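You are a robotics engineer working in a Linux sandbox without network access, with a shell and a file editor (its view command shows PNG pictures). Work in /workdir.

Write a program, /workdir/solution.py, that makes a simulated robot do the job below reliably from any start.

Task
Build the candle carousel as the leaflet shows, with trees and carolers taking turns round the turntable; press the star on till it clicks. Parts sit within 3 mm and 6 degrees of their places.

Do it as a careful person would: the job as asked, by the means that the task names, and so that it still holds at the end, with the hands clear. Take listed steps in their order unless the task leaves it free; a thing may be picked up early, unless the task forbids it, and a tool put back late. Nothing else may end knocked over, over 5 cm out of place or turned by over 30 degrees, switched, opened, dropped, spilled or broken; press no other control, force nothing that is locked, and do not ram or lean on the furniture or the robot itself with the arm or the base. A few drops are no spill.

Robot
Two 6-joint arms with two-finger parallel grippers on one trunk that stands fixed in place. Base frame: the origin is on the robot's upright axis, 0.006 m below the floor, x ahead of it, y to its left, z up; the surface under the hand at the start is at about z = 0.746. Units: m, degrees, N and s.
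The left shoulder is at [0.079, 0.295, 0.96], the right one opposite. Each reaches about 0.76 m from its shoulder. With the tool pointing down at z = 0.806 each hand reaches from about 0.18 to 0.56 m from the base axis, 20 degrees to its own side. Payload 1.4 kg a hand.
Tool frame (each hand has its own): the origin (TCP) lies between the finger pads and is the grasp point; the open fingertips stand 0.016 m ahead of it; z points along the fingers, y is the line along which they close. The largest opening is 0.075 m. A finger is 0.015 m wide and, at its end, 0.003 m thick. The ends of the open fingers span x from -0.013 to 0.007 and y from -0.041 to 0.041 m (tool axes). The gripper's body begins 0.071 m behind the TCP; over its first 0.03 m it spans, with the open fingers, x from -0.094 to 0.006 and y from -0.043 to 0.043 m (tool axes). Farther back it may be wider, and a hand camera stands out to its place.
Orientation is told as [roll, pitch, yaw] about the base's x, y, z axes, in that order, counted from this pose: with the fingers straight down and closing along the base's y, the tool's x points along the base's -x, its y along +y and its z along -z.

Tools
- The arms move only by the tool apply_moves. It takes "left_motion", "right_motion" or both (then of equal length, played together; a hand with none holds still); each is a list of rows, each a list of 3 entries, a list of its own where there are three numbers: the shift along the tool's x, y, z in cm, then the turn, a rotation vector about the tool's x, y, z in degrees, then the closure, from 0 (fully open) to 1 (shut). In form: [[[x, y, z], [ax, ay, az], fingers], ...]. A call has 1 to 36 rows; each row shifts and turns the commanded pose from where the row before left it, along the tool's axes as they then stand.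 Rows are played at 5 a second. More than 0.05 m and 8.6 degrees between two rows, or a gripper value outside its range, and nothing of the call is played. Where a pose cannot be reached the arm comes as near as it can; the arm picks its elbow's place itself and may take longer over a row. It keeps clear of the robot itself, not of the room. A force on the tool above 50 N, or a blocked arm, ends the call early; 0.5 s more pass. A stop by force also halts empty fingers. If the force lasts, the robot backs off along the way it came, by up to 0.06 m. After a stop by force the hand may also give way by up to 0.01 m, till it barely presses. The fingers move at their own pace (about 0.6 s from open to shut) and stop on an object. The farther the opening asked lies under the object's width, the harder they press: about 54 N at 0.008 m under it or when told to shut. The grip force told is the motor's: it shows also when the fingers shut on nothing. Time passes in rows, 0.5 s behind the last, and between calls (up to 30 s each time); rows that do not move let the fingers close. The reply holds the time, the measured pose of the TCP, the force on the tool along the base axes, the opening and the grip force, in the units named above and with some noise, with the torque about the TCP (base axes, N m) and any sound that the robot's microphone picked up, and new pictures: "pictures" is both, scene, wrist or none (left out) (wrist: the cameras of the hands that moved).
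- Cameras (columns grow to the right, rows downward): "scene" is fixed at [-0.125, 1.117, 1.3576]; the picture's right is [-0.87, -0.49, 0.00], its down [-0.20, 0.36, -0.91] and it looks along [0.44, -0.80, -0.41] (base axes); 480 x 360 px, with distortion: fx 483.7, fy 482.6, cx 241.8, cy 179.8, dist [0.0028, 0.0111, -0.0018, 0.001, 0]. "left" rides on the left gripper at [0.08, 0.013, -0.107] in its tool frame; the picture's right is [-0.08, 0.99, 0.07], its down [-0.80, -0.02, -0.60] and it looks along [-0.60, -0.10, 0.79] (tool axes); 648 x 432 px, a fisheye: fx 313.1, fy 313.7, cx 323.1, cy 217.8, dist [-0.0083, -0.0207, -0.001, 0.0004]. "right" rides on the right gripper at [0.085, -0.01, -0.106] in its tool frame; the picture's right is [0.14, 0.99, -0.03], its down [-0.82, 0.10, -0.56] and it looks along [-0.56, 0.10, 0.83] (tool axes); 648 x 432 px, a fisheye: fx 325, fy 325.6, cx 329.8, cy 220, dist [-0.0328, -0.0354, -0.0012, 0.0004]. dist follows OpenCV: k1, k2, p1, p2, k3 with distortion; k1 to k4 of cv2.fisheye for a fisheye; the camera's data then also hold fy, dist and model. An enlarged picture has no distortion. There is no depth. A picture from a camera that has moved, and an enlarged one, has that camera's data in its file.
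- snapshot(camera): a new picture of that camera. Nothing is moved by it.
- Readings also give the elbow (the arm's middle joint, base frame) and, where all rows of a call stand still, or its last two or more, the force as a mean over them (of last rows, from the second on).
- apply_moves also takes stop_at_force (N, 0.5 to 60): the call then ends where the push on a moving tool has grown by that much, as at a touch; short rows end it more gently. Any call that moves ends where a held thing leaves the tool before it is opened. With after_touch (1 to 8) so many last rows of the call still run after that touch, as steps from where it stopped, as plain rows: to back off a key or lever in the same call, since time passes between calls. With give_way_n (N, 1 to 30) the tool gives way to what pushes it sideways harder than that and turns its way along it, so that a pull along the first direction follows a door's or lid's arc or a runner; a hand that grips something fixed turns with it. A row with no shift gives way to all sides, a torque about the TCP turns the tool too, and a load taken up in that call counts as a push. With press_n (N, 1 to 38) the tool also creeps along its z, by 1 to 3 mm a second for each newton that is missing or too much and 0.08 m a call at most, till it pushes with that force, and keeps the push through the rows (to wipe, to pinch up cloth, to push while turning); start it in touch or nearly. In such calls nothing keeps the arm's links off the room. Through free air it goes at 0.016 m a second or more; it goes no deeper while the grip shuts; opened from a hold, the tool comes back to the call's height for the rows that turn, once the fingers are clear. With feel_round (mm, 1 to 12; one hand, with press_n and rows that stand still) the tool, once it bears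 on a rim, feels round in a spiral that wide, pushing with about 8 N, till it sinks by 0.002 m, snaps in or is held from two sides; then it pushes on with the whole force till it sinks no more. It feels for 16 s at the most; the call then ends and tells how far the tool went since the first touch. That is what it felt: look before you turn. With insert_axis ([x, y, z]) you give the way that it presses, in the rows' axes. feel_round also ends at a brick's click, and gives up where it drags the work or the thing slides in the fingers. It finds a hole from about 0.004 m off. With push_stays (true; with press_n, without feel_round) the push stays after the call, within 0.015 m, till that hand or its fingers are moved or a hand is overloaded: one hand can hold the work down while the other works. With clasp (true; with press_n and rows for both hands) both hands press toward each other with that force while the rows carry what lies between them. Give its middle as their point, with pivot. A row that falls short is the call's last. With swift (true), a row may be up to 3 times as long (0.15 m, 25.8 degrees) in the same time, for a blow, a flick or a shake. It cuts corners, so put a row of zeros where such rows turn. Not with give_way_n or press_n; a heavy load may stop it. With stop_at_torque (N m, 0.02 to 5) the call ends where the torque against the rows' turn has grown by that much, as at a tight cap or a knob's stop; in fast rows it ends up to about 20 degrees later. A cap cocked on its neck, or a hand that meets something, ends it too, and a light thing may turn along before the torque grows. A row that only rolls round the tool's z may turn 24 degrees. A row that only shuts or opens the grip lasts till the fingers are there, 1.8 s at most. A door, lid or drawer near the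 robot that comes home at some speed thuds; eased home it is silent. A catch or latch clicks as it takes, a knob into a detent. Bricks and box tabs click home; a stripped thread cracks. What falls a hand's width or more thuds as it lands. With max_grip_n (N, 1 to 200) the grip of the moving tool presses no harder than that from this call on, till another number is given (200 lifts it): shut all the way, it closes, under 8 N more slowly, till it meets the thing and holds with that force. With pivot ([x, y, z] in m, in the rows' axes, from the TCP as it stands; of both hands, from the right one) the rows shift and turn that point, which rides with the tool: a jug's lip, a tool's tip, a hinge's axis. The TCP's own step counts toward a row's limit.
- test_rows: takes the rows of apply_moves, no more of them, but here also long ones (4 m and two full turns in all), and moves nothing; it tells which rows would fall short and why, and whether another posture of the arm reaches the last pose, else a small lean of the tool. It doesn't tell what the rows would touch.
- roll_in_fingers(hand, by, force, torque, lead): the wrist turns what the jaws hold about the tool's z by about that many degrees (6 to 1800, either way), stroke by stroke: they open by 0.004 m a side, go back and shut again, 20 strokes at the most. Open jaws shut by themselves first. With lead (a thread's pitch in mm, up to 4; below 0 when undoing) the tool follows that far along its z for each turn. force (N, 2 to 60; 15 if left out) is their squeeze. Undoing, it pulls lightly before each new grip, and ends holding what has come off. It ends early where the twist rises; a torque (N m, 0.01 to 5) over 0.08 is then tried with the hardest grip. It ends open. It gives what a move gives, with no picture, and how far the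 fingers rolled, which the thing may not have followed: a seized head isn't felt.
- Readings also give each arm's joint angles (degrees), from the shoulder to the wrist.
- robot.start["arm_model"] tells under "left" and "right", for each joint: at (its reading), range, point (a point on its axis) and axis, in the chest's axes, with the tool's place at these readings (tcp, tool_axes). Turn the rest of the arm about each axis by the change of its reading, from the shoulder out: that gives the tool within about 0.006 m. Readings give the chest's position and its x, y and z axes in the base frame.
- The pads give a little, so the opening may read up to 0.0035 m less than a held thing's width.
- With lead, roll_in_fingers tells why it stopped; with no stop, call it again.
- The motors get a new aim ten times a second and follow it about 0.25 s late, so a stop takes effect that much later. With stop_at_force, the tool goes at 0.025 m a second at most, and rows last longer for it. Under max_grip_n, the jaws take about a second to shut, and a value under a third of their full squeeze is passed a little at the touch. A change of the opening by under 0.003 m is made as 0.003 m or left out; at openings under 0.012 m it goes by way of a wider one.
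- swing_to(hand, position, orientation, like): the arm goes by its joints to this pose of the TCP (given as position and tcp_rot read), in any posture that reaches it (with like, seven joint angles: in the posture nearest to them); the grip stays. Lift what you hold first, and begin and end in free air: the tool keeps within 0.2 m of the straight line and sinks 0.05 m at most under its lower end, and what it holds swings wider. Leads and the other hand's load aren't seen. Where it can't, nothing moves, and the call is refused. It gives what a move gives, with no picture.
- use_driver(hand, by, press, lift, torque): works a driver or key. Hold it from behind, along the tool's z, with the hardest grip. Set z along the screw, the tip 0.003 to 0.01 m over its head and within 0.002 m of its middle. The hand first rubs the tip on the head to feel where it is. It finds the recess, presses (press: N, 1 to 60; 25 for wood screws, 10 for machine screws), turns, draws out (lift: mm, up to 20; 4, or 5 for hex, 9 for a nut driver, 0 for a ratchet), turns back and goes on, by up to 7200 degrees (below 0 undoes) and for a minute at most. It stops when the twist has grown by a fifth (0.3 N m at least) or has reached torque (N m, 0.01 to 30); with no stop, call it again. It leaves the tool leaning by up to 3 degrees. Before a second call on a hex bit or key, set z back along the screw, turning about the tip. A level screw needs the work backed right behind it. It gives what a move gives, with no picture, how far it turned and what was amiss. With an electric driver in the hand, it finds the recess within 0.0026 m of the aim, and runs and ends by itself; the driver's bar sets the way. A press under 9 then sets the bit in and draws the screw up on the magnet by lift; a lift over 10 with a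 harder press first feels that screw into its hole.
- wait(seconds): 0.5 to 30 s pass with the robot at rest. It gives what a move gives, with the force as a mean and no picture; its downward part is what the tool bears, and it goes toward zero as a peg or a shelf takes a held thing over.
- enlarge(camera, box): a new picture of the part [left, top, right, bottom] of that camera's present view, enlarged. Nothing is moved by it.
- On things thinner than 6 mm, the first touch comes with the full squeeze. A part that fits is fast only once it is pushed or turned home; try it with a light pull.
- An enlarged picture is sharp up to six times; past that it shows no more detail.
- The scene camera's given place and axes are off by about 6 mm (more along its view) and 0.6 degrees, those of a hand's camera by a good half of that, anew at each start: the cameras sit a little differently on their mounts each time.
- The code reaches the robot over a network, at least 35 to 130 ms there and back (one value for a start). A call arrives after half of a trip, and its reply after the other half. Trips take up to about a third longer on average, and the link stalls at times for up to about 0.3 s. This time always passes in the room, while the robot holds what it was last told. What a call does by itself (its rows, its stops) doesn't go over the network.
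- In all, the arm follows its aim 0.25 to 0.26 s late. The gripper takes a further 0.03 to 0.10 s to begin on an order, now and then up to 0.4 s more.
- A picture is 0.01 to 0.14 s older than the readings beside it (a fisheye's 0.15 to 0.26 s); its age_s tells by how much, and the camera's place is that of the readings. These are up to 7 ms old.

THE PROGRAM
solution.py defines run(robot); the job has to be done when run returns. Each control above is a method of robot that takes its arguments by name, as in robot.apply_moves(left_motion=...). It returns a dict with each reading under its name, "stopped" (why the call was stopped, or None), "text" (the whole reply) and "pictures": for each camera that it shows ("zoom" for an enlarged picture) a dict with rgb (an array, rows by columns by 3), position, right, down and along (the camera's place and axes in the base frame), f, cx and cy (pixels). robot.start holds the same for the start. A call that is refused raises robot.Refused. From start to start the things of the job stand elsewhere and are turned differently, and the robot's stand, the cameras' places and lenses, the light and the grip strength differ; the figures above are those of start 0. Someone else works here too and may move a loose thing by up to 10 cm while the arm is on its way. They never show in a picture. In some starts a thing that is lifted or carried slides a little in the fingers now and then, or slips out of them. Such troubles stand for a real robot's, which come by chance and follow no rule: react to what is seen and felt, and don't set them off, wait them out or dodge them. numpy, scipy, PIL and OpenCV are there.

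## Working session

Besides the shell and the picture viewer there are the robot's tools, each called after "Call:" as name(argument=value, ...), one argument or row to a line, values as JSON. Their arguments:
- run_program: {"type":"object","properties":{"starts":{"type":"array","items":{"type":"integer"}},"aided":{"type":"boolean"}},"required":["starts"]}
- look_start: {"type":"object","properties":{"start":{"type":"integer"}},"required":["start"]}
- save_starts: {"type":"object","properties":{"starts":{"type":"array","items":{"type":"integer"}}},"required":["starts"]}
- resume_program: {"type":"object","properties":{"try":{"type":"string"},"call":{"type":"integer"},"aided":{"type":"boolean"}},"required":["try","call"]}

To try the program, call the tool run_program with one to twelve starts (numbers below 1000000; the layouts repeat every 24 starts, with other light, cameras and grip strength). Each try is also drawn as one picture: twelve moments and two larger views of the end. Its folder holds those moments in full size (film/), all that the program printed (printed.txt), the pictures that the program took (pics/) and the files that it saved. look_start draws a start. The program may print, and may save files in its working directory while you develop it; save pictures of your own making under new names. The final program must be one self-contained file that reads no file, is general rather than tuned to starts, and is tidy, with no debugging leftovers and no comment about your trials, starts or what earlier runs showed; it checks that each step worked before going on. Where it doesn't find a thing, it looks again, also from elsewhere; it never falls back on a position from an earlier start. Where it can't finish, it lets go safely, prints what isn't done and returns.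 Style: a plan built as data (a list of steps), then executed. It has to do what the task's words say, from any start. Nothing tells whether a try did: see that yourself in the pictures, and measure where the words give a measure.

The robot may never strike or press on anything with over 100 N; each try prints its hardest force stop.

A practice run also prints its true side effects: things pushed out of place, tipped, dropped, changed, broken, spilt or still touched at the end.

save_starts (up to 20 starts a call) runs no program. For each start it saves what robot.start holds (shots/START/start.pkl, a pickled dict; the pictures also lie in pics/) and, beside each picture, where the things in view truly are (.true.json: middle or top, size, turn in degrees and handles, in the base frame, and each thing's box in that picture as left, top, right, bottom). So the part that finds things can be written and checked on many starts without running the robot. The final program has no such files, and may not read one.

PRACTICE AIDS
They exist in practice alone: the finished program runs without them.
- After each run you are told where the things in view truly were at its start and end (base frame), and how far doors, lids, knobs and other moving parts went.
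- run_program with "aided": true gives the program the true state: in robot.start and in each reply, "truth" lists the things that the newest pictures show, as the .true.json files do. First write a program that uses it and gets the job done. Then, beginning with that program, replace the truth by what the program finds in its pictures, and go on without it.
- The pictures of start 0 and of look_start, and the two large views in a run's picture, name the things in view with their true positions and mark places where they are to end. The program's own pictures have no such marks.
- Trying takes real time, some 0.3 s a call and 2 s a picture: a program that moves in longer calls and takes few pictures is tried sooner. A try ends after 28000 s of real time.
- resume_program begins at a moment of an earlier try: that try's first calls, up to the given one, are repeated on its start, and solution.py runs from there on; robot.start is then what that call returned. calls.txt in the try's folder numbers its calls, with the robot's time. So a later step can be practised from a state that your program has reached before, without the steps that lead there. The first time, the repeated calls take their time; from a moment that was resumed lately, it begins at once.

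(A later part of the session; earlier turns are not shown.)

```bash
cd /workdir; for s in 0 1; do echo == $s; grep -v '^[0-9]* t[0-9]*  ' runs/019_start$s/notes.txt | tail -40 | cut -c1-220; done
```

```text
== 0
285 t407 SEATED pillar [0.4 -0.1 0.0 0.1 0.0 0.0] 0.73 at [-47.7 47.9 18.2]
285 t407 MOVE cross [0.0 0.0 132.8] right 1.10 tilt 24.00
288 t410 look cross tool [1.2 0.2 -3.5 0.3 -0.2 0.4] part [-0.3 0.4 0.6 0.3 -0.1 0.2] 0.88
310 t440 SEATED cross [-0.1 0.2 0.0 0.0 0.1 0.1] 0.79 at [-0.0 0.2 132.8]
310 t440 MOVE spindle [0.0 0.0 36.9] left 1.36 tilt 32.00
313 t444 look spindle tool [1.5 -0.4 -0.8 -0.0 -0.2 -0.1] part [1.3 -0.9 0.4 -0.3 -0.1 -0.0] 0.91
342 t481 SEATED spindle [-0.0 -0.0 -0.1 -0.2 0.5 0.0] 0.84 at [-0.0 -0.0 36.8]
342 t481 MOVE candle [-0.0 -85.0 18.8] right 1.06 tilt 40.00
346 t488 look candle tool [1.4 1.5 -0.4 -0.0 0.1 0.4] part [0.6 0.7 0.5 0.0 -0.0 -0.0] 0.87
366 t517 SEATED candle [-0.1 -0.0 0.1 -0.4 0.2 0.0] 0.82 at [-0.1 -85.0 18.9]
366 t517 MOVE candle [85.0 0.0 18.8] left 1.47 tilt 16.00
369 t520 look candle tool [0.7 0.9 0.2 -0.5 -0.0 0.2] part [1.0 0.2 -0.2 -0.2 -0.2 -0.0] 0.93
391 t550 SEATED candle [0.4 0.0 0.3 0.1 -0.1 0.0] 0.88 at [85.4 -0.0 19.1]
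391 t550 MOVE candle [-85.0 0.0 18.8] left 1.15 tilt 24.00
394 t554 look candle tool [0.9 1.6 -0.0 -0.3 -0.2 0.3] part [1.2 0.2 0.2 -0.2 -0.2 -0.0] 0.90
415 t581 SEATED candle [-0.2 -0.5 0.1 0.1 -0.0 0.0] 0.78 at [-85.2 -0.5 18.9]
415 t581 MOVE candle [0.0 85.0 18.8] left 1.05 tilt 32.00
418 t586 look candle tool [2.2 0.2 0.8 -0.3 0.2 0.1] part [1.2 0.1 0.2 -0.3 0.1 0.0] 0.89
439 t614 SEATED candle [0.1 0.5 -0.1 0.2 0.1 -0.0] 0.83 at [0.2 85.5 18.7]
439 t614 MOVE fan [0.0 0.0 140.0] right 0.82 tilt 32.00
442 t618 look fan tool [-0.1 1.0 -2.0 -0.1 0.1 0.2] part [-1.1 0.6 -0.3 0.1 0.0 0.1] 0.80
464 t648 SEATED fan [0.3 -0.6 -0.1 0.1 -0.2 1.9] 0.75 at [0.5 -1.0 176.5]
464 t648 MOVE star [0.0 0.0 34.0] left 3.44 tilt 80.00
467 t653 look star tool [0.5 0.6 -0.1 -0.2 -0.5 0.3] part [0.6 0.5 -0.8 -8.5 1.6 0.8] 0.75
473 t664 TROUBLE the fingers missed the star
484 t679 INSPECT ((turntable 0.76 False) (caroler 0.66 False) (tree 0.63 False) (tree 0.62 False) (caroler 0.73 False) (pillar 0.79 False) (pillar 0.78 False) (pillar 0.73 False) (pillar 0.79 False) (cross 0.79 False) (s
500 t713 stock 8 () 0
500 t713 BASE [384.3 -22.4 743.9] [0.0 0.0 0.0]
500 t713 MOVE star [0.0 0.0 34.0] left 5.06 tilt 88.00
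503 t717 look star tool [1.0 1.2 -0.2 -0.1 -0.7 0.3] part [0.6 0.3 0.8 -13.8 -0.4 2.0] 0.76
552 t779 SEATED star [0.1 -0.3 -1.1 -0.5 -0.2 -2.1] 0.45 at [0.9 0.6 209.9]
552 t779 TROUBLE no hand can press the star
562 t795 INSPECT ((turntable 0.68 False) (caroler 0.68 False) (tree 0.54 False) (tree 0.71 False) (caroler 0.63 False) (pillar 0.73 False) (pillar 0.77 False) (pillar 0.77 False) (pillar 0.77 False) (cross 0.76 False) (s
574 t821 stock 6 () 0
574 t821 BASE [384.9 -22.1 743.9] [0.0 0.0 0.0]
574 t821 TROUBLE no hand can press the star
583 t834 INSPECT ((turntable 0.66 False) (caroler 0.65 False) (tree 0.57 False) (tree 0.68 False) (caroler 0.65 False) (pillar 0.75 False) (pillar 0.80 False) (pillar 0.77 False) (pillar 0.76 False) (cross 0.76 False) (s
595 t860 stock 6 () 0
595 t860 BASE [383.0 -23.7 743.9] [0.0 0.0 0.0]
595 t860 TROUBLE no hand can press the star
== 1
260 t432 MOVE pillar [48.1 48.1 18.2] left 0.72 tilt 24.00
263 t436 look pillar tool [2.0 -2.0 -1.0 0.1 0.5 -0.2] part [-0.8 0.4 0.1 0.0 0.7 -0.0] 0.84
283 t459 SEATED pillar [0.3 -0.2 0.0 -0.1 0.3 -0.0] 0.75 at [48.3 47.7 18.2]
283 t459 MOVE pillar [-48.1 48.1 18.2] left 0.72 tilt 16.00
286 t462 look pillar tool [0.1 -0.1 -1.9 0.3 -0.2 -0.5] part [0.0 -0.3 0.9 -0.2 -0.3 0.0] 0.87
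310 t489 SEATED pillar [-0.4 0.0 0.1 -0.0 0.3 0.0] 0.73 at [-48.5 48.3 18.3]
310 t489 MOVE cross [0.0 0.0 132.8] right 1.26 tilt 24.00
313 t493 look cross tool [-1.5 1.1 -1.7 0.2 -0.1 0.0] part [-0.9 0.4 1.2 -0.1 0.0 0.1] 0.88
337 t522 SEATED cross [0.1 -0.4 0.0 0.1 -0.0 -0.0] 0.76 at [-0.0 -0.4 132.8]
337 t522 MOVE spindle [0.0 0.0 36.9] left 1.32 tilt 24.00
340 t526 look spindle tool [0.8 0.3 -0.4 -0.1 -0.1 -0.4] part [1.2 -0.1 0.9 -0.3 -0.1 -0.0] 0.90
370 t561 SEATED spindle [0.4 -0.3 -0.1 -0.0 0.3 -0.0] 0.80 at [0.3 -0.5 36.8]
370 t561 MOVE candle [-0.0 -85.0 18.8] left 1.26 tilt 0.00
373 t566 look candle tool [1.8 1.3 0.1 -0.2 0.3 -0.1] part [0.1 0.3 0.7 -0.2 0.2 0.0] 0.91
397 t597 SEATED candle [-0.1 2.1 0.3 1.6 0.0 0.0] 0.84 at [0.6 -82.9 19.1]
397 t597 MOVE candle [85.0 0.0 18.8] left 1.17 tilt 0.00
400 t603 look candle tool [1.5 1.4 -0.0 0.0 0.4 -0.1] part [0.5 0.7 0.2 0.1 0.2 -0.0] 0.92
423 t630 SEATED candle [0.5 -0.1 -0.3 0.1 -0.3 -0.0] 0.79 at [85.5 -0.3 18.5]
423 t630 MOVE candle [-85.0 0.0 18.8] left 1.13 tilt 16.00
426 t636 look candle tool [0.4 0.5 -0.4 0.3 0.1 -0.2] part [-0.2 1.3 -1.6 0.2 0.2 0.0] 0.90
447 t670 SEATED candle [0.2 -0.2 0.1 0.3 0.2 -0.0] 0.78 at [-84.9 -0.3 18.9]
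447 t670 MOVE candle [0.0 85.0 18.8] left 1.11 tilt 16.00
450 t678 look candle tool [1.2 0.9 -0.5 0.0 0.2 -0.1] part [-0.3 0.8 -1.0 0.1 0.5 -0.0] 0.90
478 t709 SEATED candle [0.2 -0.7 -0.3 -1.3 0.3 -0.0] 0.85 at [0.0 84.3 18.5]
478 t709 MOVE fan [0.0 0.0 140.0] right 1.01 tilt 32.00
481 t713 look fan tool [-0.7 1.8 -0.9 -0.2 -0.1 0.1] part [-0.3 0.3 0.5 0.1 -0.0 0.1] 0.83
504 t744 SEATED fan [-1.0 -1.8 -1.1 0.6 -0.6 0.3] 0.74 at [-1.3 -1.4 176.3]
504 t744 MOVE star [0.0 0.0 34.0] left 5.87 tilt 80.00
507 t750 look star tool [2.0 1.0 0.2 -0.2 -0.1 -0.1] part [-1.2 0.1 1.3 -3.4 7.2 -2.2] 0.76
516 t763 TROUBLE the fingers missed the star
530 t785 INSPECT ((turntable 0.68 False) (tree 0.53 False) (caroler 0.61 False) (caroler 0.63 False) (tree 0.58 False) (pillar 0.73 False) (pillar 0.72 False) (pillar 0.74 False) (pillar 0.76 False) (cross 0.73 False) (s
547 t818 stock 8 () 0
547 t818 BASE [371.9 66.5 737.4] [0.0 0.0 0.0]
547 t818 MOVE star [0.0 0.0 34.0] left 5.29 tilt 80.00
550 t824 look star tool [2.3 2.1 -0.2 -0.2 -0.1 -0.1] part [-0.2 0.8 -0.1 -1.7 9.7 -2.1] 0.76
574 t858 SEATED star [-0.6 0.4 -0.8 1.1 -0.4 0.1] 0.47 at [-2.7 1.0 210.1]
574 t858 PRESS left 35.23 tilt 14.00
578 t868 look star tool [-1.2 -0.3 -2.2 0.2 -0.2 -0.0] part [-0.8 -0.9 -4.5 -1.3 -0.3 -1.0] 0.84
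597 t892 SEATED star [0.1 0.2 -2.0 -0.2 -0.7 -0.9] 0.58 at [-1.4 1.5 208.9]
602 t900 INSPECT ((turntable 0.68 False) (tree 0.48 False) (caroler 0.63 False) (caroler 0.70 False) (tree 0.48 False) (pillar 0.71 False) (pillar 0.74 False) (pillar 0.81 False) (pillar 0.70 False) (cross 0.73 False) (s
```

```bash
cd /workdir; wc -l src/*.py; cat src/j_handling.py
```

```text
   124 src/a_geometry.py
    52 src/b_arm.py
   232 src/c_shapes.py
   127 src/d_kit.py
   317 src/e_pictures.py
   236 src/f_arms.py
   150 src/g_finding.py
   143 src/h_planning.py
   272 src/i_bench.py
   470 src/j_handling.py
    38 src/k_plan.py
  2161 total


# ---------------------------------------------------------------- handling the parts

HOVER = 22


@dataclass(eq=False)
class Seat:
    """Where a part belongs: at a place (mm) on another one.

    gates: the heights (mm) over it at which the part meets a hole or pin; period: the turn between the ways round
    that are right; lean: by how much the part may lean there.
    """
    kind: Kind
    on: Kind
    at: np.ndarray
    gates: tuple
    period: float = 0.0
    lean: float = 6 * DEG

    @property
    def options(self):
        return {"rise": (self.gates[0] + HOVER) * MM, "spacing": self.period}


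@dataclass
class Move:
    """A way to take a part somewhere: the tool's pose in the part's frame, and the part's pose at the end."""
    cost: float = np.inf
    arm: Arm = None
    part: Body = None
    grip: np.ndarray = None
    goal: np.ndarray = None
    width: float = 0.0


def cheapest(moves):
    return min(moves, key=lambda move: move.cost, default=Move())


def turned_like(frame, other, period):
    """The frame, spun by whole periods (by any angle if the period is 0) to be as like the other as it can."""
    spin = yaw_of(inverse(frame) @ other)
    return frame @ spun(spin - wrap(spin, period) if period else spin)


def play_of(part):
    """The leeway of a part in its seat."""
    shift, lean = {TURNTABLE: (0.4, 1), SPINDLE: (0.6, 0.5), FAN: (0.8, 2), CROSS: (0.7, 0.4)}.get(part.kind, (0.5, 1))
    spin = 0 if not part.kind.period else 0.7 if part.kind is CROSS else 4
    return leeway(part, shift * MM, np.array([lean, lean, spin]) * DEG)


class Builder(Bench):
    """Picks up parts and puts them in their seats."""

    def __init__(self, robot):
        super().__init__(robot)
        self.seated = {}

    def bearer(self, seat):
        return next(thing for thing in self.built() if thing.kind is seat.on)

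    def pose_of(self, seat):
        return pose(self.bearer(seat).point(seat.at), self.base.world[:3, :3])

    def plan_move(self, arm, part, goal, rise=35 * MM, spacing=None, near=None, grips=None):
        """The best way for an arm to take a part to a pose, or to one spun from it by a multiple of spacing."""
        grips = grips or grips_for(part.kind, self.scale)
        space, alike = self.space(arm, [part], alone=True), spins_apart(spacing or part.kind.period)
        there = grips.costs_at(space, goal, rise)[:, alike]
        costs = grips.costs + there.min(2)
        costs = costs + grips.costs_at(space, part.world, 40 * MM, np.isfinite(costs))
        if near is not None:
            costs += 1.5 * np.minimum(np.abs((part.world @ grips.tools - near)[..., :3, :3]).max((-1, -2)), 0.6)
        style, spin = np.unravel_index(costs.argmin(), costs.shape)
        goal = goal @ spun(SPINS[alike[spin, there[style, spin].argmin()]] - SPINS[spin])
        return Move(costs[style, spin], arm, part, grips.tools[style, spin], goal, grips.width)

    def approach(self, move, replan):
        """Bring the open hand round a part, looking on the way; gives the move as it is then."""
        arm, part, back = move.arm, move.part, pose(-STAND_OFF * UP)
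        for _ in range(3):
            tool = part.world @ move.grip
            arm.asked_opening = min(WIDEST, move.width + FINGER_ROOM + max(0, 2 * self.room(arm, part, tool @ back, move) - 12 * MM))
            self.travel_with_priority(arm, arm.solve(np.array([tool @ back, tool]))[0])
            self.look_at(arm, part)
            move = replan(tool)
            if move.cost == np.inf:
                raise Trouble(f"there is no room to grip the {part.kind.name}")
            if norm(twist_between(tool, part.world @ move.grip)[3:]) < 20 * DEG:
                break
        else:
            raise Trouble(f"no grip on the {part.kind.name} stays good")
        tool = part.world @ move.grip
        room = min(self.room(arm, part, tool @ pose(-depth * UP), move) for depth in np.arange(0, 50, 8) * MM)
        arm.asked_opening = move.width + FINGER_ROOM + np.clip(room - 5 * MM, -3 * MM, 12 * MM)
        for depth, tolerance in ((48 * MM, 1.5 * MM), (14 * MM, 1.5 * MM), (0, MM)):
            arm.glide(tool @ pose(-depth * UP))
            first = twist_between(arm.tool.world, tool @ pose(-depth * UP))
            arm.home_in(tool @ pose(-depth * UP), tolerance=tolerance, tries=3)
            note(" approach", first / UNITS, twist_between(arm.tool.world, tool @ pose(-depth * UP)) / UNITS, "room", room / MM)
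        return move

    def room(self, arm, part, tool, move):
        """How far the fingers stay from the other parts."""
        balls = finger_balls(round((move.width + FINGER_ROOM) / MM))
        others = [thing for thing in self.things if thing is not part]
        return Space(arm, 0, others).gaps(place(tool, balls[:, :3]), balls[:, 3])

    def close_on(self, move):
        arm, part = move.arm, move.part
        arm.set_fingers(max(move.width - 12 * MM, 0))
        note(" closed", arm.opening / MM, "of", move.width / MM)
        if not -6 * MM < arm.opening - move.width < 5 * MM or arm.opening < 1.5 * MM:
            self.let_go(arm, move.width)
            raise Trouble(f"the fingers missed the {part.kind.name}")
        part.ride_on(arm.tool)
        arm.held, axis = part, part.local[:3, 2]
        held_at = place(part.local, UP * (axis @ -part.local[:3, 3]))
        squared = pose(held_at * [1, 0, 1], turn_onto(axis, unit(axis * [1, 0, 1])))
        part.local = arm.grasp = squared @ pose(-held_at) @ part.local

    def let_go(self, arm, width):
        """Open the fingers a little and draw them back."""
        if arm.held:
            arm.held.ride_on(None)
            arm.held = None
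        arm.set_fingers(width + FINGER_ROOM)
        arm.glide(arm.tool.world @ pose(-STAND_OFF * UP), 0.08)

    def tool_for(self, arm, goal):
        return goal @ inverse(arm.held.local)

    def pick_up(self, move, goal, **options):
        move = self.approach(move, lambda near: self.plan_move(move.arm, move.part, goal, near=near, **options))
        self.close_on(move)
        move.arm.glide(shifted(move.arm.tool.world, 42 * MM * UP), 0.07)
        return move

    def watch(self, worker, poses):
        """Have the other hand's camera look from aside at where the held part will be, in each of these poses."""
        def rate(outlook, _):
            way, own = outlook.camera.position - middle, place(tools[0], worker.mount[:3, 3]) - middle
            crossing = abs(np.cross(unit(way * [1, 1, 0]), unit(own * [1, 1, 0]))[2])
            seen = np.split(outlook.shows(np.concatenate(groups), blockers), np.cumsum([len(g) for g in groups[:-1]]))
            foot, whole, base = (each.mean() for each in seen)
            return (4 * foot + 4 * whole) * (0.4 + 0.6 * crossing) + 3 * base - 4 * norm(way) - 2 * abs(unit(way)[2] - 0.55)

        part, tools = worker.held, self.tool_for(worker, poses)
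        middle = (2 * poses[:, :3, 3].mean(0) + self.base.position) / 3 + 15 * MM * UP
        groups = [place(poses, ring_of(5, 0.009)).reshape(-1, 3), place(poses, part.skeleton()[:16]).reshape(-1, 3),
                  self.base.point(np.r_[SOCKETS, CUPS, octagon(100)] + 33 * UP)]
        postures = worker.solve(np.r_[tools, tools[-1:] @ pose(-STAND_OFF * UP)])[0]
        blockers = [thing for thing in self.things if thing.kind in KIT and thing is not part] + [worker.bulk(postures[0])]
        with suppress(NoWay):
            self.take_view(self.other(worker), middle, (0.21, 0.27, 0.34), rate, worker.sweep(postures))

    def sight_build(self, arms, focus):
        """Pictures from these hands of the build round some points; the hands' places are learnt from them."""
        built, pictures = self.built(), []
        marks = np.concatenate([place(thing.world, thing.skeleton()) for thing in built])
        for arm in arms:
            seen = marks[arm.outlook(arm.tool).shows(marks, [self.other(arm).bulk()])]
            if len(seen) > 20:
                nearest = seen[np.argsort(norm(seen - focus.mean(0)))[:max(70, len(marks) // 2)]]
                pictures.append(self.picture(arm, np.r_[focus, nearest]))
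        before = [arm.tool.world for arm in self.arms]
        loose = {picture.camera.parent: leeway(picture.camera.parent, 3 * MM, 0.7 * DEG) for picture in pictures}
        loose.update({thing: play_of(thing) for thing in built[1:]})
        fit = Fit(pictures, built, loose, self.things)
        for picture in pictures:
            fit.seek(picture, built, 14 * MM)
        fit.settle(4 * MM, 3 * MM, 2 * MM, 1.2 * MM, 0.8 * MM)
        note("  build", len(pictures), fit.support(*built), [twist_between(b, a.tool.world) / UNITS for a, b in zip(self.arms, before)])
        if pictures and fit.support(*built) < 0.35:
            fit.undo()
            raise Trouble("the base is not where it was")
        for arm in arms:
            arm.trust_tool()
        return fit

    def sight_load(self, arm):
        """See how the held part sits in the fingers and over the build."""
        part, trials = arm.held, []
        pictures = self.sight_build([arm, self.other(arm)], part.hull()).pictures
        was = part.local
        for slip, reach in [(0, 6 * MM)] + [(angle, 16 * MM) for angle in (0, -8, 8, -17, 17, -28, 28)]:
            part.local = pitched(slip * DEG) @ arm.grasp
            twists = leeway(part, (reach / 3, 0.6 * MM, reach / 3), (0.7 * DEG, 4.4 * reach, 0.7 * DEG),
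                            arm.tool.position, arm.tool.world[:3, :3])
            if part.kind.period:
                twists = np.c_[twists, leeway(part, 0, (0, 0, 4 * DEG))]
            fit = Fit(pictures, [part], {part: twists}, self.things)
            for picture in pictures:
                fit.seek(picture, [part], reach)
            fit.settle(4 * MM, 3 * MM, 2 * MM, 1.4 * MM, MM, 0.7 * MM)
            trials.append((fit.support(part) - 0.05 * bool(trials), part.local))
            if trials[-1][0] > 1.3 * part.kind.contrast:
                break
        support, part.local = max(trials, key=lambda trial: trial[0])
        note("  load", [t[0] for t in trials], twist_between(was, part.local) / UNITS)
        if support < 0.65 * part.kind.contrast:
            part.local = arm.grasp
            raise Trouble(f"the {part.kind.name} is not seen in the fingers")
        if norm(place(part.local, part.corners) - place(arm.grasp, part.corners)).max() > 5 * MM:
            arm.grasp = part.local

    def key_points(self, part):
        """Points of a held part, in the tool's frame, that have to be in the right place."""
        radius = {CROSS: 50, BASE: 40}.get(part.kind, 12 * bool(part.kind.period))
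        return place(part.local, np.r_[ring_of(4, radius), [30 * UP]] * MM)

    def bring(self, arm, goal, tolerance=MM, tries=3, speed=0.05):
        """Take the held part straight to a pose."""
        arm.glide(self.tool_for(arm, goal), speed)
        first = twist_between(arm.held.world, goal)
        arm.home_in(self.tool_for(arm, goal), self.key_points(arm.held), tolerance, tries)
        note(" bring", first / UNITS, twist_between(arm.held.world, goal) / UNITS, arm.force)

    def line_up(self, arm, goal):
        """Bring the held part to the pose that goal() gives, and look till it is seen there."""
        for _ in range(4):
            self.bring(arm, goal())
            self.sight_load(arm)
            note(" lined up", twist_between(arm.held.world, goal()) / UNITS)
            if arm.miss(self.tool_for(arm, goal()), self.key_points(arm.held)) < 1.6 * MM:
                return

    def pass_gate(self, arm, over, gate, stop):
        """Lower the held part through a hole's mouth to the height stop, circling more widely at each try."""
        for radius in (0, 1.5 * MM, 2.5 * MM, 2.5 * MM, 3.5 * MM):
            self.line_up(arm, lambda: over(gate + 5))
            heights = np.r_[np.linspace(gate + 2, gate - 3, 13 if radius else 2), np.linspace(gate - 5, stop, 4)]
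            wrist = forward(arm.hand, arm.joints)[3, :3, 3] - arm.held.position
            aside = radius * heading(1.25 * np.arange(len(heights))) + 2.5 * MM * unit(wrist) * [1, 1, 0]
            poses = shifted(np.array([over(height) for height in heights]), aside * (heights > gate - 5)[:, None])
            arm.follow([arm.solve(self.tool_for(arm, poses))[0]], [0.018 if radius else 0.025])
            self.sight_load(arm)
            note(" home", radius / MM, twist_between(arm.held.world, over(max(stop, 0))) / UNITS)
            off = arm.held.position - over(gate)[:3, 3]
            if off[2] < -2.2 * MM - min(norm(off[:2]), 2.5 * MM):
                return
            self.bring(arm, over(gate + 10), tries=0)
        self.bring(arm, shifted(arm.held.world, 15 * MM * UP), tries=0)
        raise Trouble(f"the {arm.held.kind.name} did not go in")

    def insert(self, move, seat):
        """Carry the held part over its seat, line it up by sight, and lower it till it is home."""
        def over(height):
            return pose(self.pose_of(seat)[:3, 3] + height * MM * self.scale * UP, move.goal[:3, :3])

        arm = move.arm
        poses = np.array([over(seat.gates[0] + HOVER), over(seat.gates[-1])])
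        self.watch(arm, poses)
        self.sight_build([self.other(arm)], poses[:, :3, 3])
        if self.travel_with_priority(arm, arm.solve(self.tool_for(arm, poses))[0]):
            self.watch(arm, poses)
        self.sight_load(arm)
        for gate, stop in zip(seat.gates, [*np.add(seat.gates[1:], 15), -2]):
            self.pass_gate(arm, over, gate, stop)
        self.let_go(arm, move.width)

    def measure(self, seat, part):
        """How far a part that has been let go is seen from its seat, as a twist."""
        part.ride_on(None)
        pictures = self.sight_build(self.arms, part.hull()).pictures
        angles = np.array([3, 3, 4 * bool(part.kind.period)]) * DEG
        fit = Fit(pictures, [part], {part: leeway(part, 3 * MM, angles)}, self.things)
        for picture in pictures:
            fit.seek(picture, [part], 9 * MM)
        fit.settle(3 * MM, 2 * MM, 1.4 * MM, MM, 0.7 * MM)
        off = twist_between(turned_like(self.pose_of(seat), part.world, seat.period), part.world)
        note("SEATED", part.kind.name, off / UNITS, fit.support(part), "at", self.base.own(part.position) / MM)
        if fit.support(part) < 0.65 * part.kind.contrast:
            raise Trouble(f"the {part.kind.name} is not seen in its place")
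        if norm(off[:2]) > 3 * MM or off[2] > 3.5 * MM or norm(off[3:5]) > seat.lean:
            raise Trouble(f"the {part.kind.name} does not sit right")
        part.ride_on(self.bearer(seat))
        return off

    def next_move(self, seats):
        """The seat to fill next and the move that fills it: strays on the base go first, and far seats."""
        parts = [part for part in self.loose() if any(part.kind is seat.kind for seat in seats)]
        parts = [part for part in parts if norm((part.middle - self.base.position)[:2]) < 0.11] or parts
        seats = [seat for seat in seats if any(part.kind is seat.kind for part in parts)]
        for seat in sorted(seats, key=lambda each: -norm(self.pose_of(each)[:3, 3] - SHOULDER["left"])):
            fitting = [part for part in parts if part.kind is seat.kind]
            move = cheapest(self.plan_move(arm, part, self.pose_of(seat), **seat.options)
                            for arm in self.arms for part in fitting)
            if move.cost < np.inf:
                break
        return seat, move

    def fill(self, seats):
        """Put a part in each of these seats."""
        for _ in range(3 * len(seats) + 1):
            empty = [seat for seat in seats if seat not in self.seated]
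            if not empty:
                return
            seat, move = self.next_move(empty)
            checkpoint(self)
            if move.cost == np.inf:
                self.restage(move.part, seat)
                continue
            note("MOVE", seat.kind.name, seat.at, move.arm.hand, move.cost, "tilt", np.arccos(-move.grip[2, 2]) / DEG)
            move = self.pick_up(move, self.pose_of(seat), **seat.options)
            self.insert(move, seat)
            move.part.world = turned_like(self.pose_of(seat), move.part.world, 0)
            self.measure(seat, move.part)
            self.seated[seat] = move.part
        raise Trouble("no hand can take the parts to their places")

    def handy_place(self):
        """The free place for the base that is best for both hands to work at."""
        spots = place(self.base.world, np.c_[tuple(grid(np.arange(-17, 1) * 0.01, np.arange(-12, 13) * 0.005, [0]))])
        left, right = (norm((spots - SHOULDER[hand])[:, :2]) for hand in HANDS)
        costs = np.maximum(np.minimum(left, right), 0.43) + 0.5 * np.maximum(left, 0.47)
        parts = np.concatenate([place(thing.world, thing.skeleton()) for thing in self.things[1:]])
        for points, weight in ((self.boards, 0.001), (parts, 0.03)):
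            points = np.c_[points[:, :2], np.full(len(points), self.table + 5 * MM)]
            for k, shift in enumerate(spots - self.base.position):
                gaps = self.base.solids[0].distance(self.base.own(points - shift))
                costs[k] += weight * (ramp(gaps, 22 * MM, 0) ** 2).sum()
        shifts = spots - self.base.position
        return shifts[np.argmin(costs + 0.1 * norm(shifts) + 0.02 * (norm(shifts) > MM))]

    def set_out_base(self, _):
        """Lift the base by its bearing to where both hands reach all of it."""
        shift = np.zeros(3) if self.seated else self.handy_place()
        note("BASE", self.base.position * 1000, shift / MM)
        if norm(shift) < MM:
            return
        checkpoint(self)
        goal = shifted(self.base.world, shift)
        move = cheapest(self.plan_move(arm, self.base, goal, spacing=360 * DEG) for arm in self.arms)
        if move.cost == np.inf:
            raise Trouble("no hand can take the base")
        arm = move.arm
        note("MOVE base", arm.hand, move.cost, "tilt", np.arccos(-move.grip[2, 2]) / DEG)
        move = self.approach(move, lambda near: self.plan_move(arm, self.base, goal, spacing=360 * DEG, near=near))
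        start = self.base.world
        self.close_on(move)
        arm.bear(BASE_WEIGHT * UP, self.base.position)
        self.bring(arm, shifted(start, 12 * MM * UP), 3 * MM, 1, 0.03)
        self.bring(arm, shifted(goal, 12 * MM * UP), tries=0)
        self.bring(arm, shifted(goal, -3 * MM * UP), tries=0, speed=0.02)
        self.let_go(arm, move.width)
        self.find_base_again()
        note("BASE at", twist_between(goal, self.base.world) / UNITS)

    def inspect(self):
        """See from two sides whether the parts are still in their seats, and forget those that are not."""
        middle = np.mean([thing.middle for thing in self.built()], 0)
        for arm in self.arms:
            with suppress(NoWay):
                self.view_from_elsewhere(arm, middle, [])
        fit = self.sight_build(self.arms, np.concatenate([thing.hull() for thing in self.built()]))
        note("INSPECT", [(part.kind.name, fit.support(part), fit.misses(part)) for part in self.seated.values()])
        gone = [part for part in self.seated.values() if fit.misses(part)]
        for seat, part in list(self.seated.items()):
            if part in gone or part.parent in gone:
                gone.append(self.seated.pop(seat))
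                part.ride_on(None)
        return not gone

    def empty_hands(self):
        for arm in self.arms:
            if arm.held and arm.opening > arm.asked_opening + 2 * MM:
                self.set_down(arm)
            elif arm.held:
                arm.held.ride_on(None)
                arm.held = None
        for arm in self.arms * 2:
            with suppress(NoWay):
                self.stand_by(arm)

    def recover(self):
        """After a mishap: empty the hands, and see anew where everything is."""
        self.empty_hands()
        self.keep_out[1:] = [Body(None, ROUND_THE_BASE, local=self.base.world)]
        self.find_base_again()
        if self.seated:
            self.inspect()
        self.take_stock()

    def free_spots(self, radius):
        """Places on the bare table or on the rack's board with so much room round them."""
        spots = self.spots(0.03)
        spots = spots[(np.abs(place(inverse(self.zone), spots)[:, :2] + (0.06, 0)) < (0.15, 0.49)).all(1)]
        spots = spots[cdist(spots, self.boards).min(1) > radius]
        for rack in (thing for thing in self.things if thing.kind is RACK):
            spots = np.r_[spots, rack.point(np.c_[tuple(grid((-60, -30), (-70, -35, 0), (6,)))])]
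        others = Space(None, 0, [thing for thing in self.things if thing.parent is None] + [SHELF])
        gaps = others.gaps(spots[:, None] + np.r_[ring_of(12, radius), ring_of(6, radius / 2)] + 11 * MM * UP, 0.0)
        return spots[gaps > 9 * MM]

    def resting(self, part, spot, rotation):
        lowest = (part.corners * part.scale @ rotation.swapaxes(-1, -2))[..., 2].min(-1, keepdims=True)
        return pose(spot - lowest * UP - rotation @ part.own(part.middle) * part.scale * [1, 1, 0], rotation)

    def put_down(self, arm, goal, width):
        """Leave the held part at a pose on a level top."""
        tools = self.tool_for(arm, np.array([shifted(goal, 35 * MM * UP), goal]))
        self.travel_with_priority(arm, arm.solve(tools)[0])
        self.bring(arm, shifted(goal, 8 * MM * UP), 2 * MM, 2)
        self.bring(arm, shifted(goal, -7 * MM * UP), 3 * MM, 0, 0.025)
        self.let_go(arm, width)

    def set_down(self, arm):
        """Leave the held part wherever there is room, standing or lying."""
        part, spots = arm.held, self.free_spots(0.03 + np.ptp(arm.held.corners, axis=0).max() / 2)
        if part is self.base:
            return self.let_go(arm, arm.opening)
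        facing = spun(-np.arctan2(-part.local[1, 0], part.local[1, 1]))
        yaws, leans = grid(SPINS, np.array([1, -1] if part.kind is SPINDLE else [0, 1, -1]) * part.kind.fallen)
        goals = self.resting(part, spots[:, None], (spun(yaws) @ pitched(leans) @ facing)[:, :3, :3])
        joints, room = arm.solve(self.tool_for(arm, goals))
        good = room > 0.15
        if good.any():
            gaps = self.space(arm, alone=True).clearance(joints[good], arm.opening + FINGER_ROOM, 10 * MM)
            costs = (travel_time(joints, arm.joints) + 2 * np.abs(leans))[good] - 0.3 * gaps / MM
            for goal in goals[good][gaps > -2 * MM][np.argsort(costs[gaps > -2 * MM])[:40:8]]:
                with suppress(NoWay):
                    return self.put_down(arm, goal, arm.opening)
        raise Trouble(f"there is no place to leave the {part.kind.name}")

    def restage(self, part, seat):
        """Lay a part down anew, so that a hand can take it from there to its seat."""
        spots = self.free_spots(0.015 + np.ptp(part.corners, axis=0).max() / 2)
        spots = spots[peaks(spots, -norm(spots[:, :2] - (0.36, 0.15)), 0.07, 6)]
        turns = [np.eye(3)] + list(spun(SPINS[::2])[:, :3, :3] @ part.world[:3, :3]) * bool(lean_of(part.world) > 45 * DEG)
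        best, index = (np.inf, None), self.things.index(part)
        for spot, rotation in itertools.product(spots, turns):
            there = self.things[index] = Body(part.kind, part.solids, self.scale, self.resting(part, spot, rotation))
            second = cheapest(self.plan_move(arm, there, self.pose_of(seat), **seat.options) for arm in self.arms)
            self.things[index] = part
            if second.cost < best[0]:
                first = cheapest(self.plan_move(arm, part, there.world) for arm in self.arms)
                best = min(best, (first.cost + second.cost, first), key=lambda pair: pair[0])
        if best[1] is None:
            raise Trouble(f"no hand can take the {part.kind.name} to its place")
        note("STAGE", seat.kind.name, best[0], best[1].cost)
        move = self.pick_up(best[1], best[1].goal)
        self.put_down(move.arm, move.goal, move.width)

    def press_star(self, seats):
        """Pinch the star from above, with the wrist right over it, and push it straight down till it clicks."""
        star, grips = self.seated[seats[0]], Grips(STAR_BY_ITS_FACES, self.scale, np.arange(-22, 3, 4) * DEG)
        grips.costs += 3000 * (place(grips.tools, WRIST[None])[..., 0, :2] ** 2).sum(-1)
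        move = cheapest(self.plan_move(arm, star, star.world, grips=grips) for arm in self.arms)
        if move.cost == np.inf:
            raise Trouble("no hand can press the star")
        arm = move.arm
        checkpoint(self)
        note("PRESS", arm.hand, move.cost, "tilt", np.arccos(-move.grip[2, 2]) / DEG)
        move = self.approach(move, lambda near: self.plan_move(arm, star, star.world, near=near, grips=grips))
        arm.set_fingers(0)
        note(" pinched", arm.opening / MM, arm.joints / DEG)
        checkpoint(self)
        arm.heard, rest = "", arm.tool.world
        for force in range(6, 43, 4):
            arm.bear(-force * UP, star.middle)
            arm.play([arm.motors_for(arm.solve(rest)[0])] * 3)
            note(" press", force, arm.force, twist_between(rest, arm.tool.world) / UNITS, "click" in arm.heard)
            if "click" in arm.heard:
                break
        self.let_go(arm, move.width)
        self.measure(seats[0], star)
```

```bash
cd /workdir; cat src/a_geometry.py src/b_arm.py src/c_shapes.py
```

```text
import itertools
from contextlib import suppress
from dataclasses import dataclass
from functools import lru_cache

import cv2
import numpy as np
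from scipy.optimize import least_squares
from scipy.sparse.csgraph import dijkstra
from scipy.spatial import ConvexHull
from scipy.spatial.distance import cdist
from scipy.spatial.transform import Rotation

MM = 0.001
DEG = np.pi / 180
UP = np.array([0.0, 0.0, 1.0])
HANDS = ("left", "right")
FINGERS_DOWN = np.diag([-1.0, 1.0, -1.0])


class Trouble(Exception):
    """A step did not work."""


# ---------------------------------------------------------------- geometry

def unit(v):
    v = np.asarray(v, float)
    return v / (np.linalg.norm(v, axis=-1, keepdims=True) + 1e-12)


def norm(v):
    return np.linalg.norm(v, axis=-1)


def turn(rotvec):
    rotvec = np.asarray(rotvec, float)
    return cv2.Rodrigues(rotvec)[0] if rotvec.ndim == 1 else Rotation.from_rotvec(rotvec).as_matrix()


def turn_of(matrix):
    return Rotation.from_matrix(matrix).as_rotvec()


def turn_onto(a, b):
    """The shortest rotation that takes direction a to direction b."""
    axis = np.cross(a, b)
    return turn(unit(axis) * np.arctan2(norm(axis), np.dot(a, b)))


def pose(position=(0, 0, 0), rotation=np.eye(3)):
    result = np.zeros(max(np.shape(position)[:-1], np.shape(rotation)[:-2]) + (4, 4))
    result[..., :3, :3], result[..., :3, 3], result[..., 3, 3] = rotation, position, 1
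    return result


def inverse(frame):
    return np.linalg.inv(frame)


def place(frame, points):
    origin = frame[:3, 3] if frame.ndim == 2 else frame[..., None, :3, 3]
    return np.asarray(points, float) @ frame[..., :3, :3].swapaxes(-1, -2) + origin


def shifted(frame, shift):
    return pose(frame[..., :3, 3] + shift, frame[..., :3, :3])


def nudged(frame, twist):
    """The frame shifted by twist[:3] and turned about its own origin by twist[3:]."""
    return pose(frame[:3, 3] + twist[:3], turn(twist[3:]) @ frame[:3, :3])


def twist_between(a, b):
    return np.r_[b[:3, 3] - a[:3, 3], turn_of(b[:3, :3] @ a[:3, :3].T)]


def lean_of(frame):
    return np.arccos(np.clip(frame[..., 2, 2], -1, 1))


def yaw_of(frame):
    level = turn_onto(frame[:3, 2], UP) @ frame[:3, 0]
    return np.arctan2(level[1], level[0])


def heading(angle):
    return np.stack([np.cos(angle), np.sin(angle), np.zeros_like(angle)], -1)


def wrap(angle, period=2 * np.pi):
    return (angle + period / 2) % period - period / 2


def spun(angle):
    return pose(rotation=turn(np.multiply.outer(angle, UP)))


def pitched(angle):
    return pose(rotation=turn(np.multiply.outer(angle, [0, 1, 0])))


def hand_pose(position, yaw, tilt):
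    """The tool with its fingers leaning by tilt from straight down, toward the heading yaw."""
    return pose(position) @ spun(yaw) @ pitched(-tilt) @ pose(rotation=FINGERS_DOWN)


def grid(*values):
    """All combinations of the values, as one array for each."""
    return [a.ravel() for a in np.meshgrid(*values, indexing="ij")]


def ramp(value, zero, one):
    return np.clip((value - zero) / (one - zero), 0, 1)


def peaks(points, scores, apart, count):
    """Indices of the best scores whose points keep apart from each other."""
    scores, found = scores.copy(), []
    while len(found) < count and len(scores) and scores.max() > -np.inf:
        found.append(int(scores.argmax()))
        scores[norm(points - points[found[-1]]) < apart] = -np.inf
    return found


# ---------------------------------------------------------------- arm kinematics

SHOULDER = {"left": np.array([0.06, 0.3, 0.96]), "right": np.array([0.06, -0.3, 0.96])}
JOINT_AXES = np.eye(3)[[2, 1, 1, 1, 0, 2]]
LINKS = np.array([[20, 0, 0], [0, 0, 264], [245, 0, 60], [0, 0, -74], [0, 0, 0], [-44, 0, -166.3]]) * MM
WRIST = -LINKS[3:].sum(0) @ FINGERS_DOWN
JOINT_RANGE = np.array([[-148, 148], [-88, 118], [-88, 85], [-178, -2], [-88, 88], [-118, 118]]) * DEG


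def forward(hand, joints):
    """The six joint frames and, last, the tool's pose."""
    joints = np.asarray(joints, float)
    frame, frames = pose(SHOULDER[hand]), []
    for k, (axis, link) in enumerate(zip(JOINT_AXES, LINKS)):
        skew, angle = np.pad(np.cross(np.eye(3), axis), (0, 1)), joints[..., k, None, None]
        frames.append(frame @ (np.eye(4) + np.sin(angle) * skew + (1 - np.cos(angle)) * (skew @ skew)))
        frame = frames[-1] @ pose(link)
    return np.stack(frames + [frame @ pose(rotation=FINGERS_DOWN)], -3)


def tool_pose(hand, joints):
    return forward(hand, joints)[..., 6, :, :]


def jacobian(hand, joints, point):
    """The twist at a point of the tool for a turn of each joint, as columns."""
    frames = forward(hand, joints)[:6]
    axes = np.einsum("jab,jb->ja", frames[:, :3, :3], JOINT_AXES)
    return np.c_[np.cross(axes, point - frames[:, :3, 3]), axes].T


def joints_for(hand, tools):
    """Elbow-up joint angles for tool poses, and a measure of how far the arm stays from full stretch."""
    axes = tools[..., :3, :3] @ FINGERS_DOWN
    wrist = tools[..., :3, 3] - axes @ LINKS[5] - SHOULDER[hand]
    swing = np.arctan2(wrist[..., 1], wrist[..., 0])
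    out, side = heading(swing), heading(swing + np.pi / 2)
    back = axes[..., 2]
    pitch = np.arctan2((back * out).sum(-1), back[..., 2])
    roll = -np.arcsin(np.clip((back * side).sum(-1), -1, 1))
    ahead = out * np.cos(pitch)[..., None] - UP * np.sin(pitch)[..., None]
    spin = np.arctan2(-(ahead * axes[..., 1]).sum(-1), (ahead * axes[..., 0]).sum(-1))
    far = norm(wrist[..., :2]) - LINKS[0, 0] - LINKS[3, 2] * np.sin(pitch)
    high = wrist[..., 2] - LINKS[3, 2] * np.cos(pitch)
    upper, fore = norm(LINKS[1]), norm(LINKS[2])
    cosine = (far ** 2 + high ** 2 - upper ** 2 - fore ** 2) / (2 * upper * fore)
    bend = np.arccos(np.clip(cosine, -1, 1))
    lift = np.arctan2(far, high) - np.arctan2(fore * np.sin(bend), upper + fore * np.cos(bend))
    elbow = bend - np.arctan2(LINKS[2, 0], LINKS[2, 2])
    return np.stack([swing, lift, elbow, pitch - lift - elbow, roll, spin], -1), (0.95 - cosine) * 2


# ---------------------------------------------------------------- shapes

SKIN = 0.03 * MM


def spaced(length, spacing):
    count = max(1, int(np.ceil(length / spacing)))
    return (np.arange(count) + 0.5) / count


def along_lines(starts, ends, spacing):
    """Evenly spaced points on line pieces, and the index of the piece that each lies on."""
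    counts = np.maximum(1, np.ceil(norm(ends - starts) / spacing)).astype(int)
    index = np.repeat(np.arange(len(counts)), counts)
    share = (np.arange(len(index)) - (np.cumsum(counts) - counts)[index] + 0.5) / counts[index]
    return starts[index] + share[:, None] * (ends - starts)[index], index


class Turned:
    """A solid of revolution. Its profile of (radius, height) in mm runs outward, up and inward.

    A third entry of 0 marks a corner of the profile that shows no edge.
    """

    def __init__(self, profile, at=(0, 0, 0)):
        self.at = np.asarray(at, float) * MM
        self.profile = np.array([row[:2] for row in profile], float) * MM
        self.rings = [i for i, row in enumerate(profile) if row[0] > 0 and len(row) == 2]
        step = np.diff(self.profile, axis=0)
        self.normals = unit(step[:, ::-1] * [1, -1])
        heights = self.profile[:, 1]
        self.middle = self.at + UP * (heights.max() + heights.min()) / 2
        self.extent = np.hypot(self.profile[:, 0].max(), np.ptp(heights) / 2)
        self.corners = self.at + np.concatenate([ring_of(16, radius) + UP * z for radius, z in self.profile])

    def outline(self, eye, spacing):
        """Points, directions and outward normals of the rings and of the outline seen from eye."""
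        pieces = []
        for i in self.rings:
            radius, height = self.profile[i]
            angles = 2 * np.pi * spaced(2 * np.pi * radius, min(spacing, radius))
            lean = unit(self.normals[max(i - 1, 0):i + 1].sum(0))
            out = heading(angles)
            pieces.append((out * radius + UP * height, heading(angles + np.pi / 2), out * lean[0] + UP * lean[1]))
        eye = eye - self.at
        low, high, normals = self.profile[:-1], self.profile[1:], self.normals
        cosine = (low[:, 0] - normals[:, 1] * (eye[2] - low[:, 1]) / np.maximum(normals[:, 0], 1e-6))
        cosine = cosine / (norm(eye[:2]) + 1e-9)
        grazed = np.flatnonzero((normals[:, 0] > 0.05) & (np.abs(cosine) < 1))
        for side in (-1, 1) if len(grazed) else ():
            out = heading(np.arctan2(eye[1], eye[0]) + side * np.arccos(cosine[grazed]))
            starts, ends, outward = (out * a[grazed, :1] + UP * a[grazed, 1:] for a in (low, high, normals))
            points, index = along_lines(starts, ends, spacing)
            pieces.append((points, unit(ends - starts)[index], outward[index]))
        points, directions, outward = (np.concatenate(a) for a in zip(*pieces))
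        return points + self.at, directions, outward

    def hides(self, points, eye):
        start, way = (points - self.at)[:, None], (eye - points)[:, None]
        low, step = self.profile[:-1], np.diff(self.profile, axis=0)
        rise = np.where(np.abs(step[:, 1]) < 1e-6, 1e-6, step[:, 1])
        slope = step[:, 0] / rise
        radius, growth = low[:, 0] + slope * (start[..., 2] - low[:, 1]), slope * way[..., 2]
        a = (way[..., :2] ** 2).sum(-1) - growth ** 2 + 1e-15
        b = (start[..., :2] * way[..., :2]).sum(-1) - radius * growth
        square = b * b - a * ((start[..., :2] ** 2).sum(-1) - radius ** 2)
        hidden = np.zeros(len(points), bool)
        for sign in (-1, 1):
            share = (-b + sign * np.sqrt(np.maximum(square, 0))) / a
            level = (start[..., 2] + share * way[..., 2] - low[:, 1]) / rise
            hidden |= ((square > 0) & (share > 0) & (share < 1) & (level >= 0) & (level <= 1)).any(1)
        return hidden

    def distance(self, points):
        """Distance from the solid with its holes filled; below zero inside it."""
        local = points - self.at
        radius, height = norm(local[:, :2])[:, None], local[:, 2:]
        outer = self.normals[:, 0] > 0.05
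        low, high = self.profile[:-1][outer], self.profile[1:][outer]
        level = np.clip((height - low[:, 1]) / (high[:, 1] - low[:, 1]), 0, 1)
        aside = radius - (low[:, 0] + level * (high[:, 0] - low[:, 0]))
        beyond = np.maximum(low[:, 1] - height, height - high[:, 1])
        outside = np.hypot(np.maximum(aside, 0), np.maximum(beyond, 0))
        return np.where(outside > 0, outside, aside).min(1)


class Block:
    """The convex solid round some corners, given in mm."""

    def __init__(self, corners):
        self.corners = corners = np.asarray(corners, float) * MM
        hull = ConvexHull(corners)
        self.planes = hull.equations[np.unique(hull.equations.round(6), axis=0, return_index=True)[1]]
        edges = {}
        for face, others in enumerate(hull.neighbors):
            for other in others:
                if hull.equations[face, :3] @ hull.equations[other, :3] < 0.97:
                    ends = tuple(sorted(set(hull.simplices[face]) & set(hull.simplices[other])))
                    edges[ends] = unit(hull.equations[face, :3] + hull.equations[other, :3])
        self.edges = corners[np.array(sorted(edges))]
        self.outward = np.array([edges[ends] for ends in sorted(edges)])
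        self.middle = (corners.max(0) + corners.min(0)) / 2
        self.extent = norm(corners - self.middle).max()

    def outline(self, eye, spacing):
        points, index = along_lines(self.edges[:, 0], self.edges[:, 1], spacing)
        return points, unit(self.edges[:, 1] - self.edges[:, 0])[index], self.outward[index]

    def hides(self, points, eye):
        gap = points @ self.planes[:, :3].T + self.planes[:, 3]
        rate = (eye - points) @ self.planes[:, :3].T + 1e-15
        enter = np.where(rate < 0, -gap / rate, 0).max(1)
        leave = np.where(rate > 0, -gap / rate, 1).min(1)
        return np.maximum(enter, 0) < np.minimum(leave, 1)

    def distance(self, points):
        return (points @ self.planes[:, :3].T + self.planes[:, 3]).max(1)


class Balls:
    """Balls that stand for something bulky; centres and radii in m."""

    def __init__(self, centres, radii):
        self.centres, self.radii = centres, radii
        self.corners = np.r_[centres - radii[:, None], centres + radii[:, None]]
        self.middle = centres.mean(0)
        self.extent = (norm(centres - self.middle) + radii).max()

    def hides(self, points, eye):
        way = self.centres - eye
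        along = np.clip(unit(points - eye) @ way.T, 0, norm(points - eye)[:, None])
        beside = (way ** 2).sum(1) - 2 * along * (unit(points - eye) @ way.T) + along ** 2
        return (beside < self.radii ** 2).any(1)

    def distance(self, points):
        return (cdist(points, self.centres) - self.radii).min(1)


def slab(outline, low, high, frame=None):
    corners = np.array([(x, y, z) for z in (low, high) for x, y, *_ in outline], float)
    return Block(corners if frame is None else place(frame, corners))


def box(x, y, z, frame=None):
    return slab(list(itertools.product(x, y)), *z, frame)


def ring_of(count, radius, first=0.0):
    return radius * heading(first + 2 * np.pi * np.arange(count) / count)


class Frame:
    """A pose that may ride on another one."""

    def __init__(self, local=None, parent=None):
        self.local, self.parent = pose() if local is None else local, parent

    @property
    def world(self):
        return self.local if self.parent is None else self.parent.world @ self.local

    @world.setter
    def world(self, value):
        self.local = value if self.parent is None else inverse(self.parent.world) @ value

    @property
    def position(self):
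        return self.world[:3, 3]

    def ride_on(self, parent):
        world = self.world
        self.parent, self.world = parent, world

    def chain(self):
        return [self] + ([] if self.parent is None else self.parent.chain())


class Body(Frame):
    """Solids at a pose, enlarged by scale."""

    def __init__(self, kind, solids, scale=1.0, local=None, parent=None):
        super().__init__(local, parent)
        self.kind, self.solids, self.scale = kind, solids, scale
        self.corners = np.concatenate([solid.corners for solid in solids])

    @property
    def middle(self):
        return place(self.world, (self.corners.max(0) + self.corners.min(0)) / 2 * self.scale)

    def point(self, local_mm):
        return place(self.world, np.asarray(local_mm, float) * MM * self.scale)

    def hull(self):
        return place(self.world, self.corners * self.scale)

    def own(self, points):
        return place(inverse(self.world), points) / self.scale

    def outline(self, eye, spacing):
        eye, frame = self.own(eye), self.world
        pieces = [solid.outline(eye, spacing / self.scale) for solid in self.solids]
        points, directions, outward = (np.concatenate(a) for a in zip(*pieces))
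        return place(frame, points * self.scale), directions @ frame[:3, :3].T, outward @ frame[:3, :3].T

    def hides(self, points, eye):
        points, eye = self.own(points), self.own(eye)
        rays, hidden = unit(points - eye), np.zeros(len(points), bool)
        for solid in self.solids:
            way = solid.middle - eye
            near = ~hidden & (way @ way - (rays @ way) ** 2 < (solid.extent + MM) ** 2)
            if near.any():
                hidden[near] = solid.hides(points[near], eye)
        return hidden

    def distance(self, points, limits):
        """Distances of points from the body, cut off at their limits."""
        points, result = self.own(points), limits.copy()
        for solid in self.solids:
            near = np.flatnonzero(((points - solid.middle) ** 2).sum(1) < (solid.extent + result / self.scale) ** 2)
            if len(near):
                result[near] = np.minimum(result[near], solid.distance(points[near]) * self.scale)
        return result

    def bounds(self):
        return self.hull().min(0), self.hull().max(0)

    def skeleton(self):
        """A few points, in its own frame, that stand for the body."""
        points = np.concatenate([solid.outline(np.ones(3), 8 * MM)[0] for solid in self.solids]) * self.scale
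        return points[peaks(points, norm(points - points.mean(0)), 12 * MM, 90)]
```

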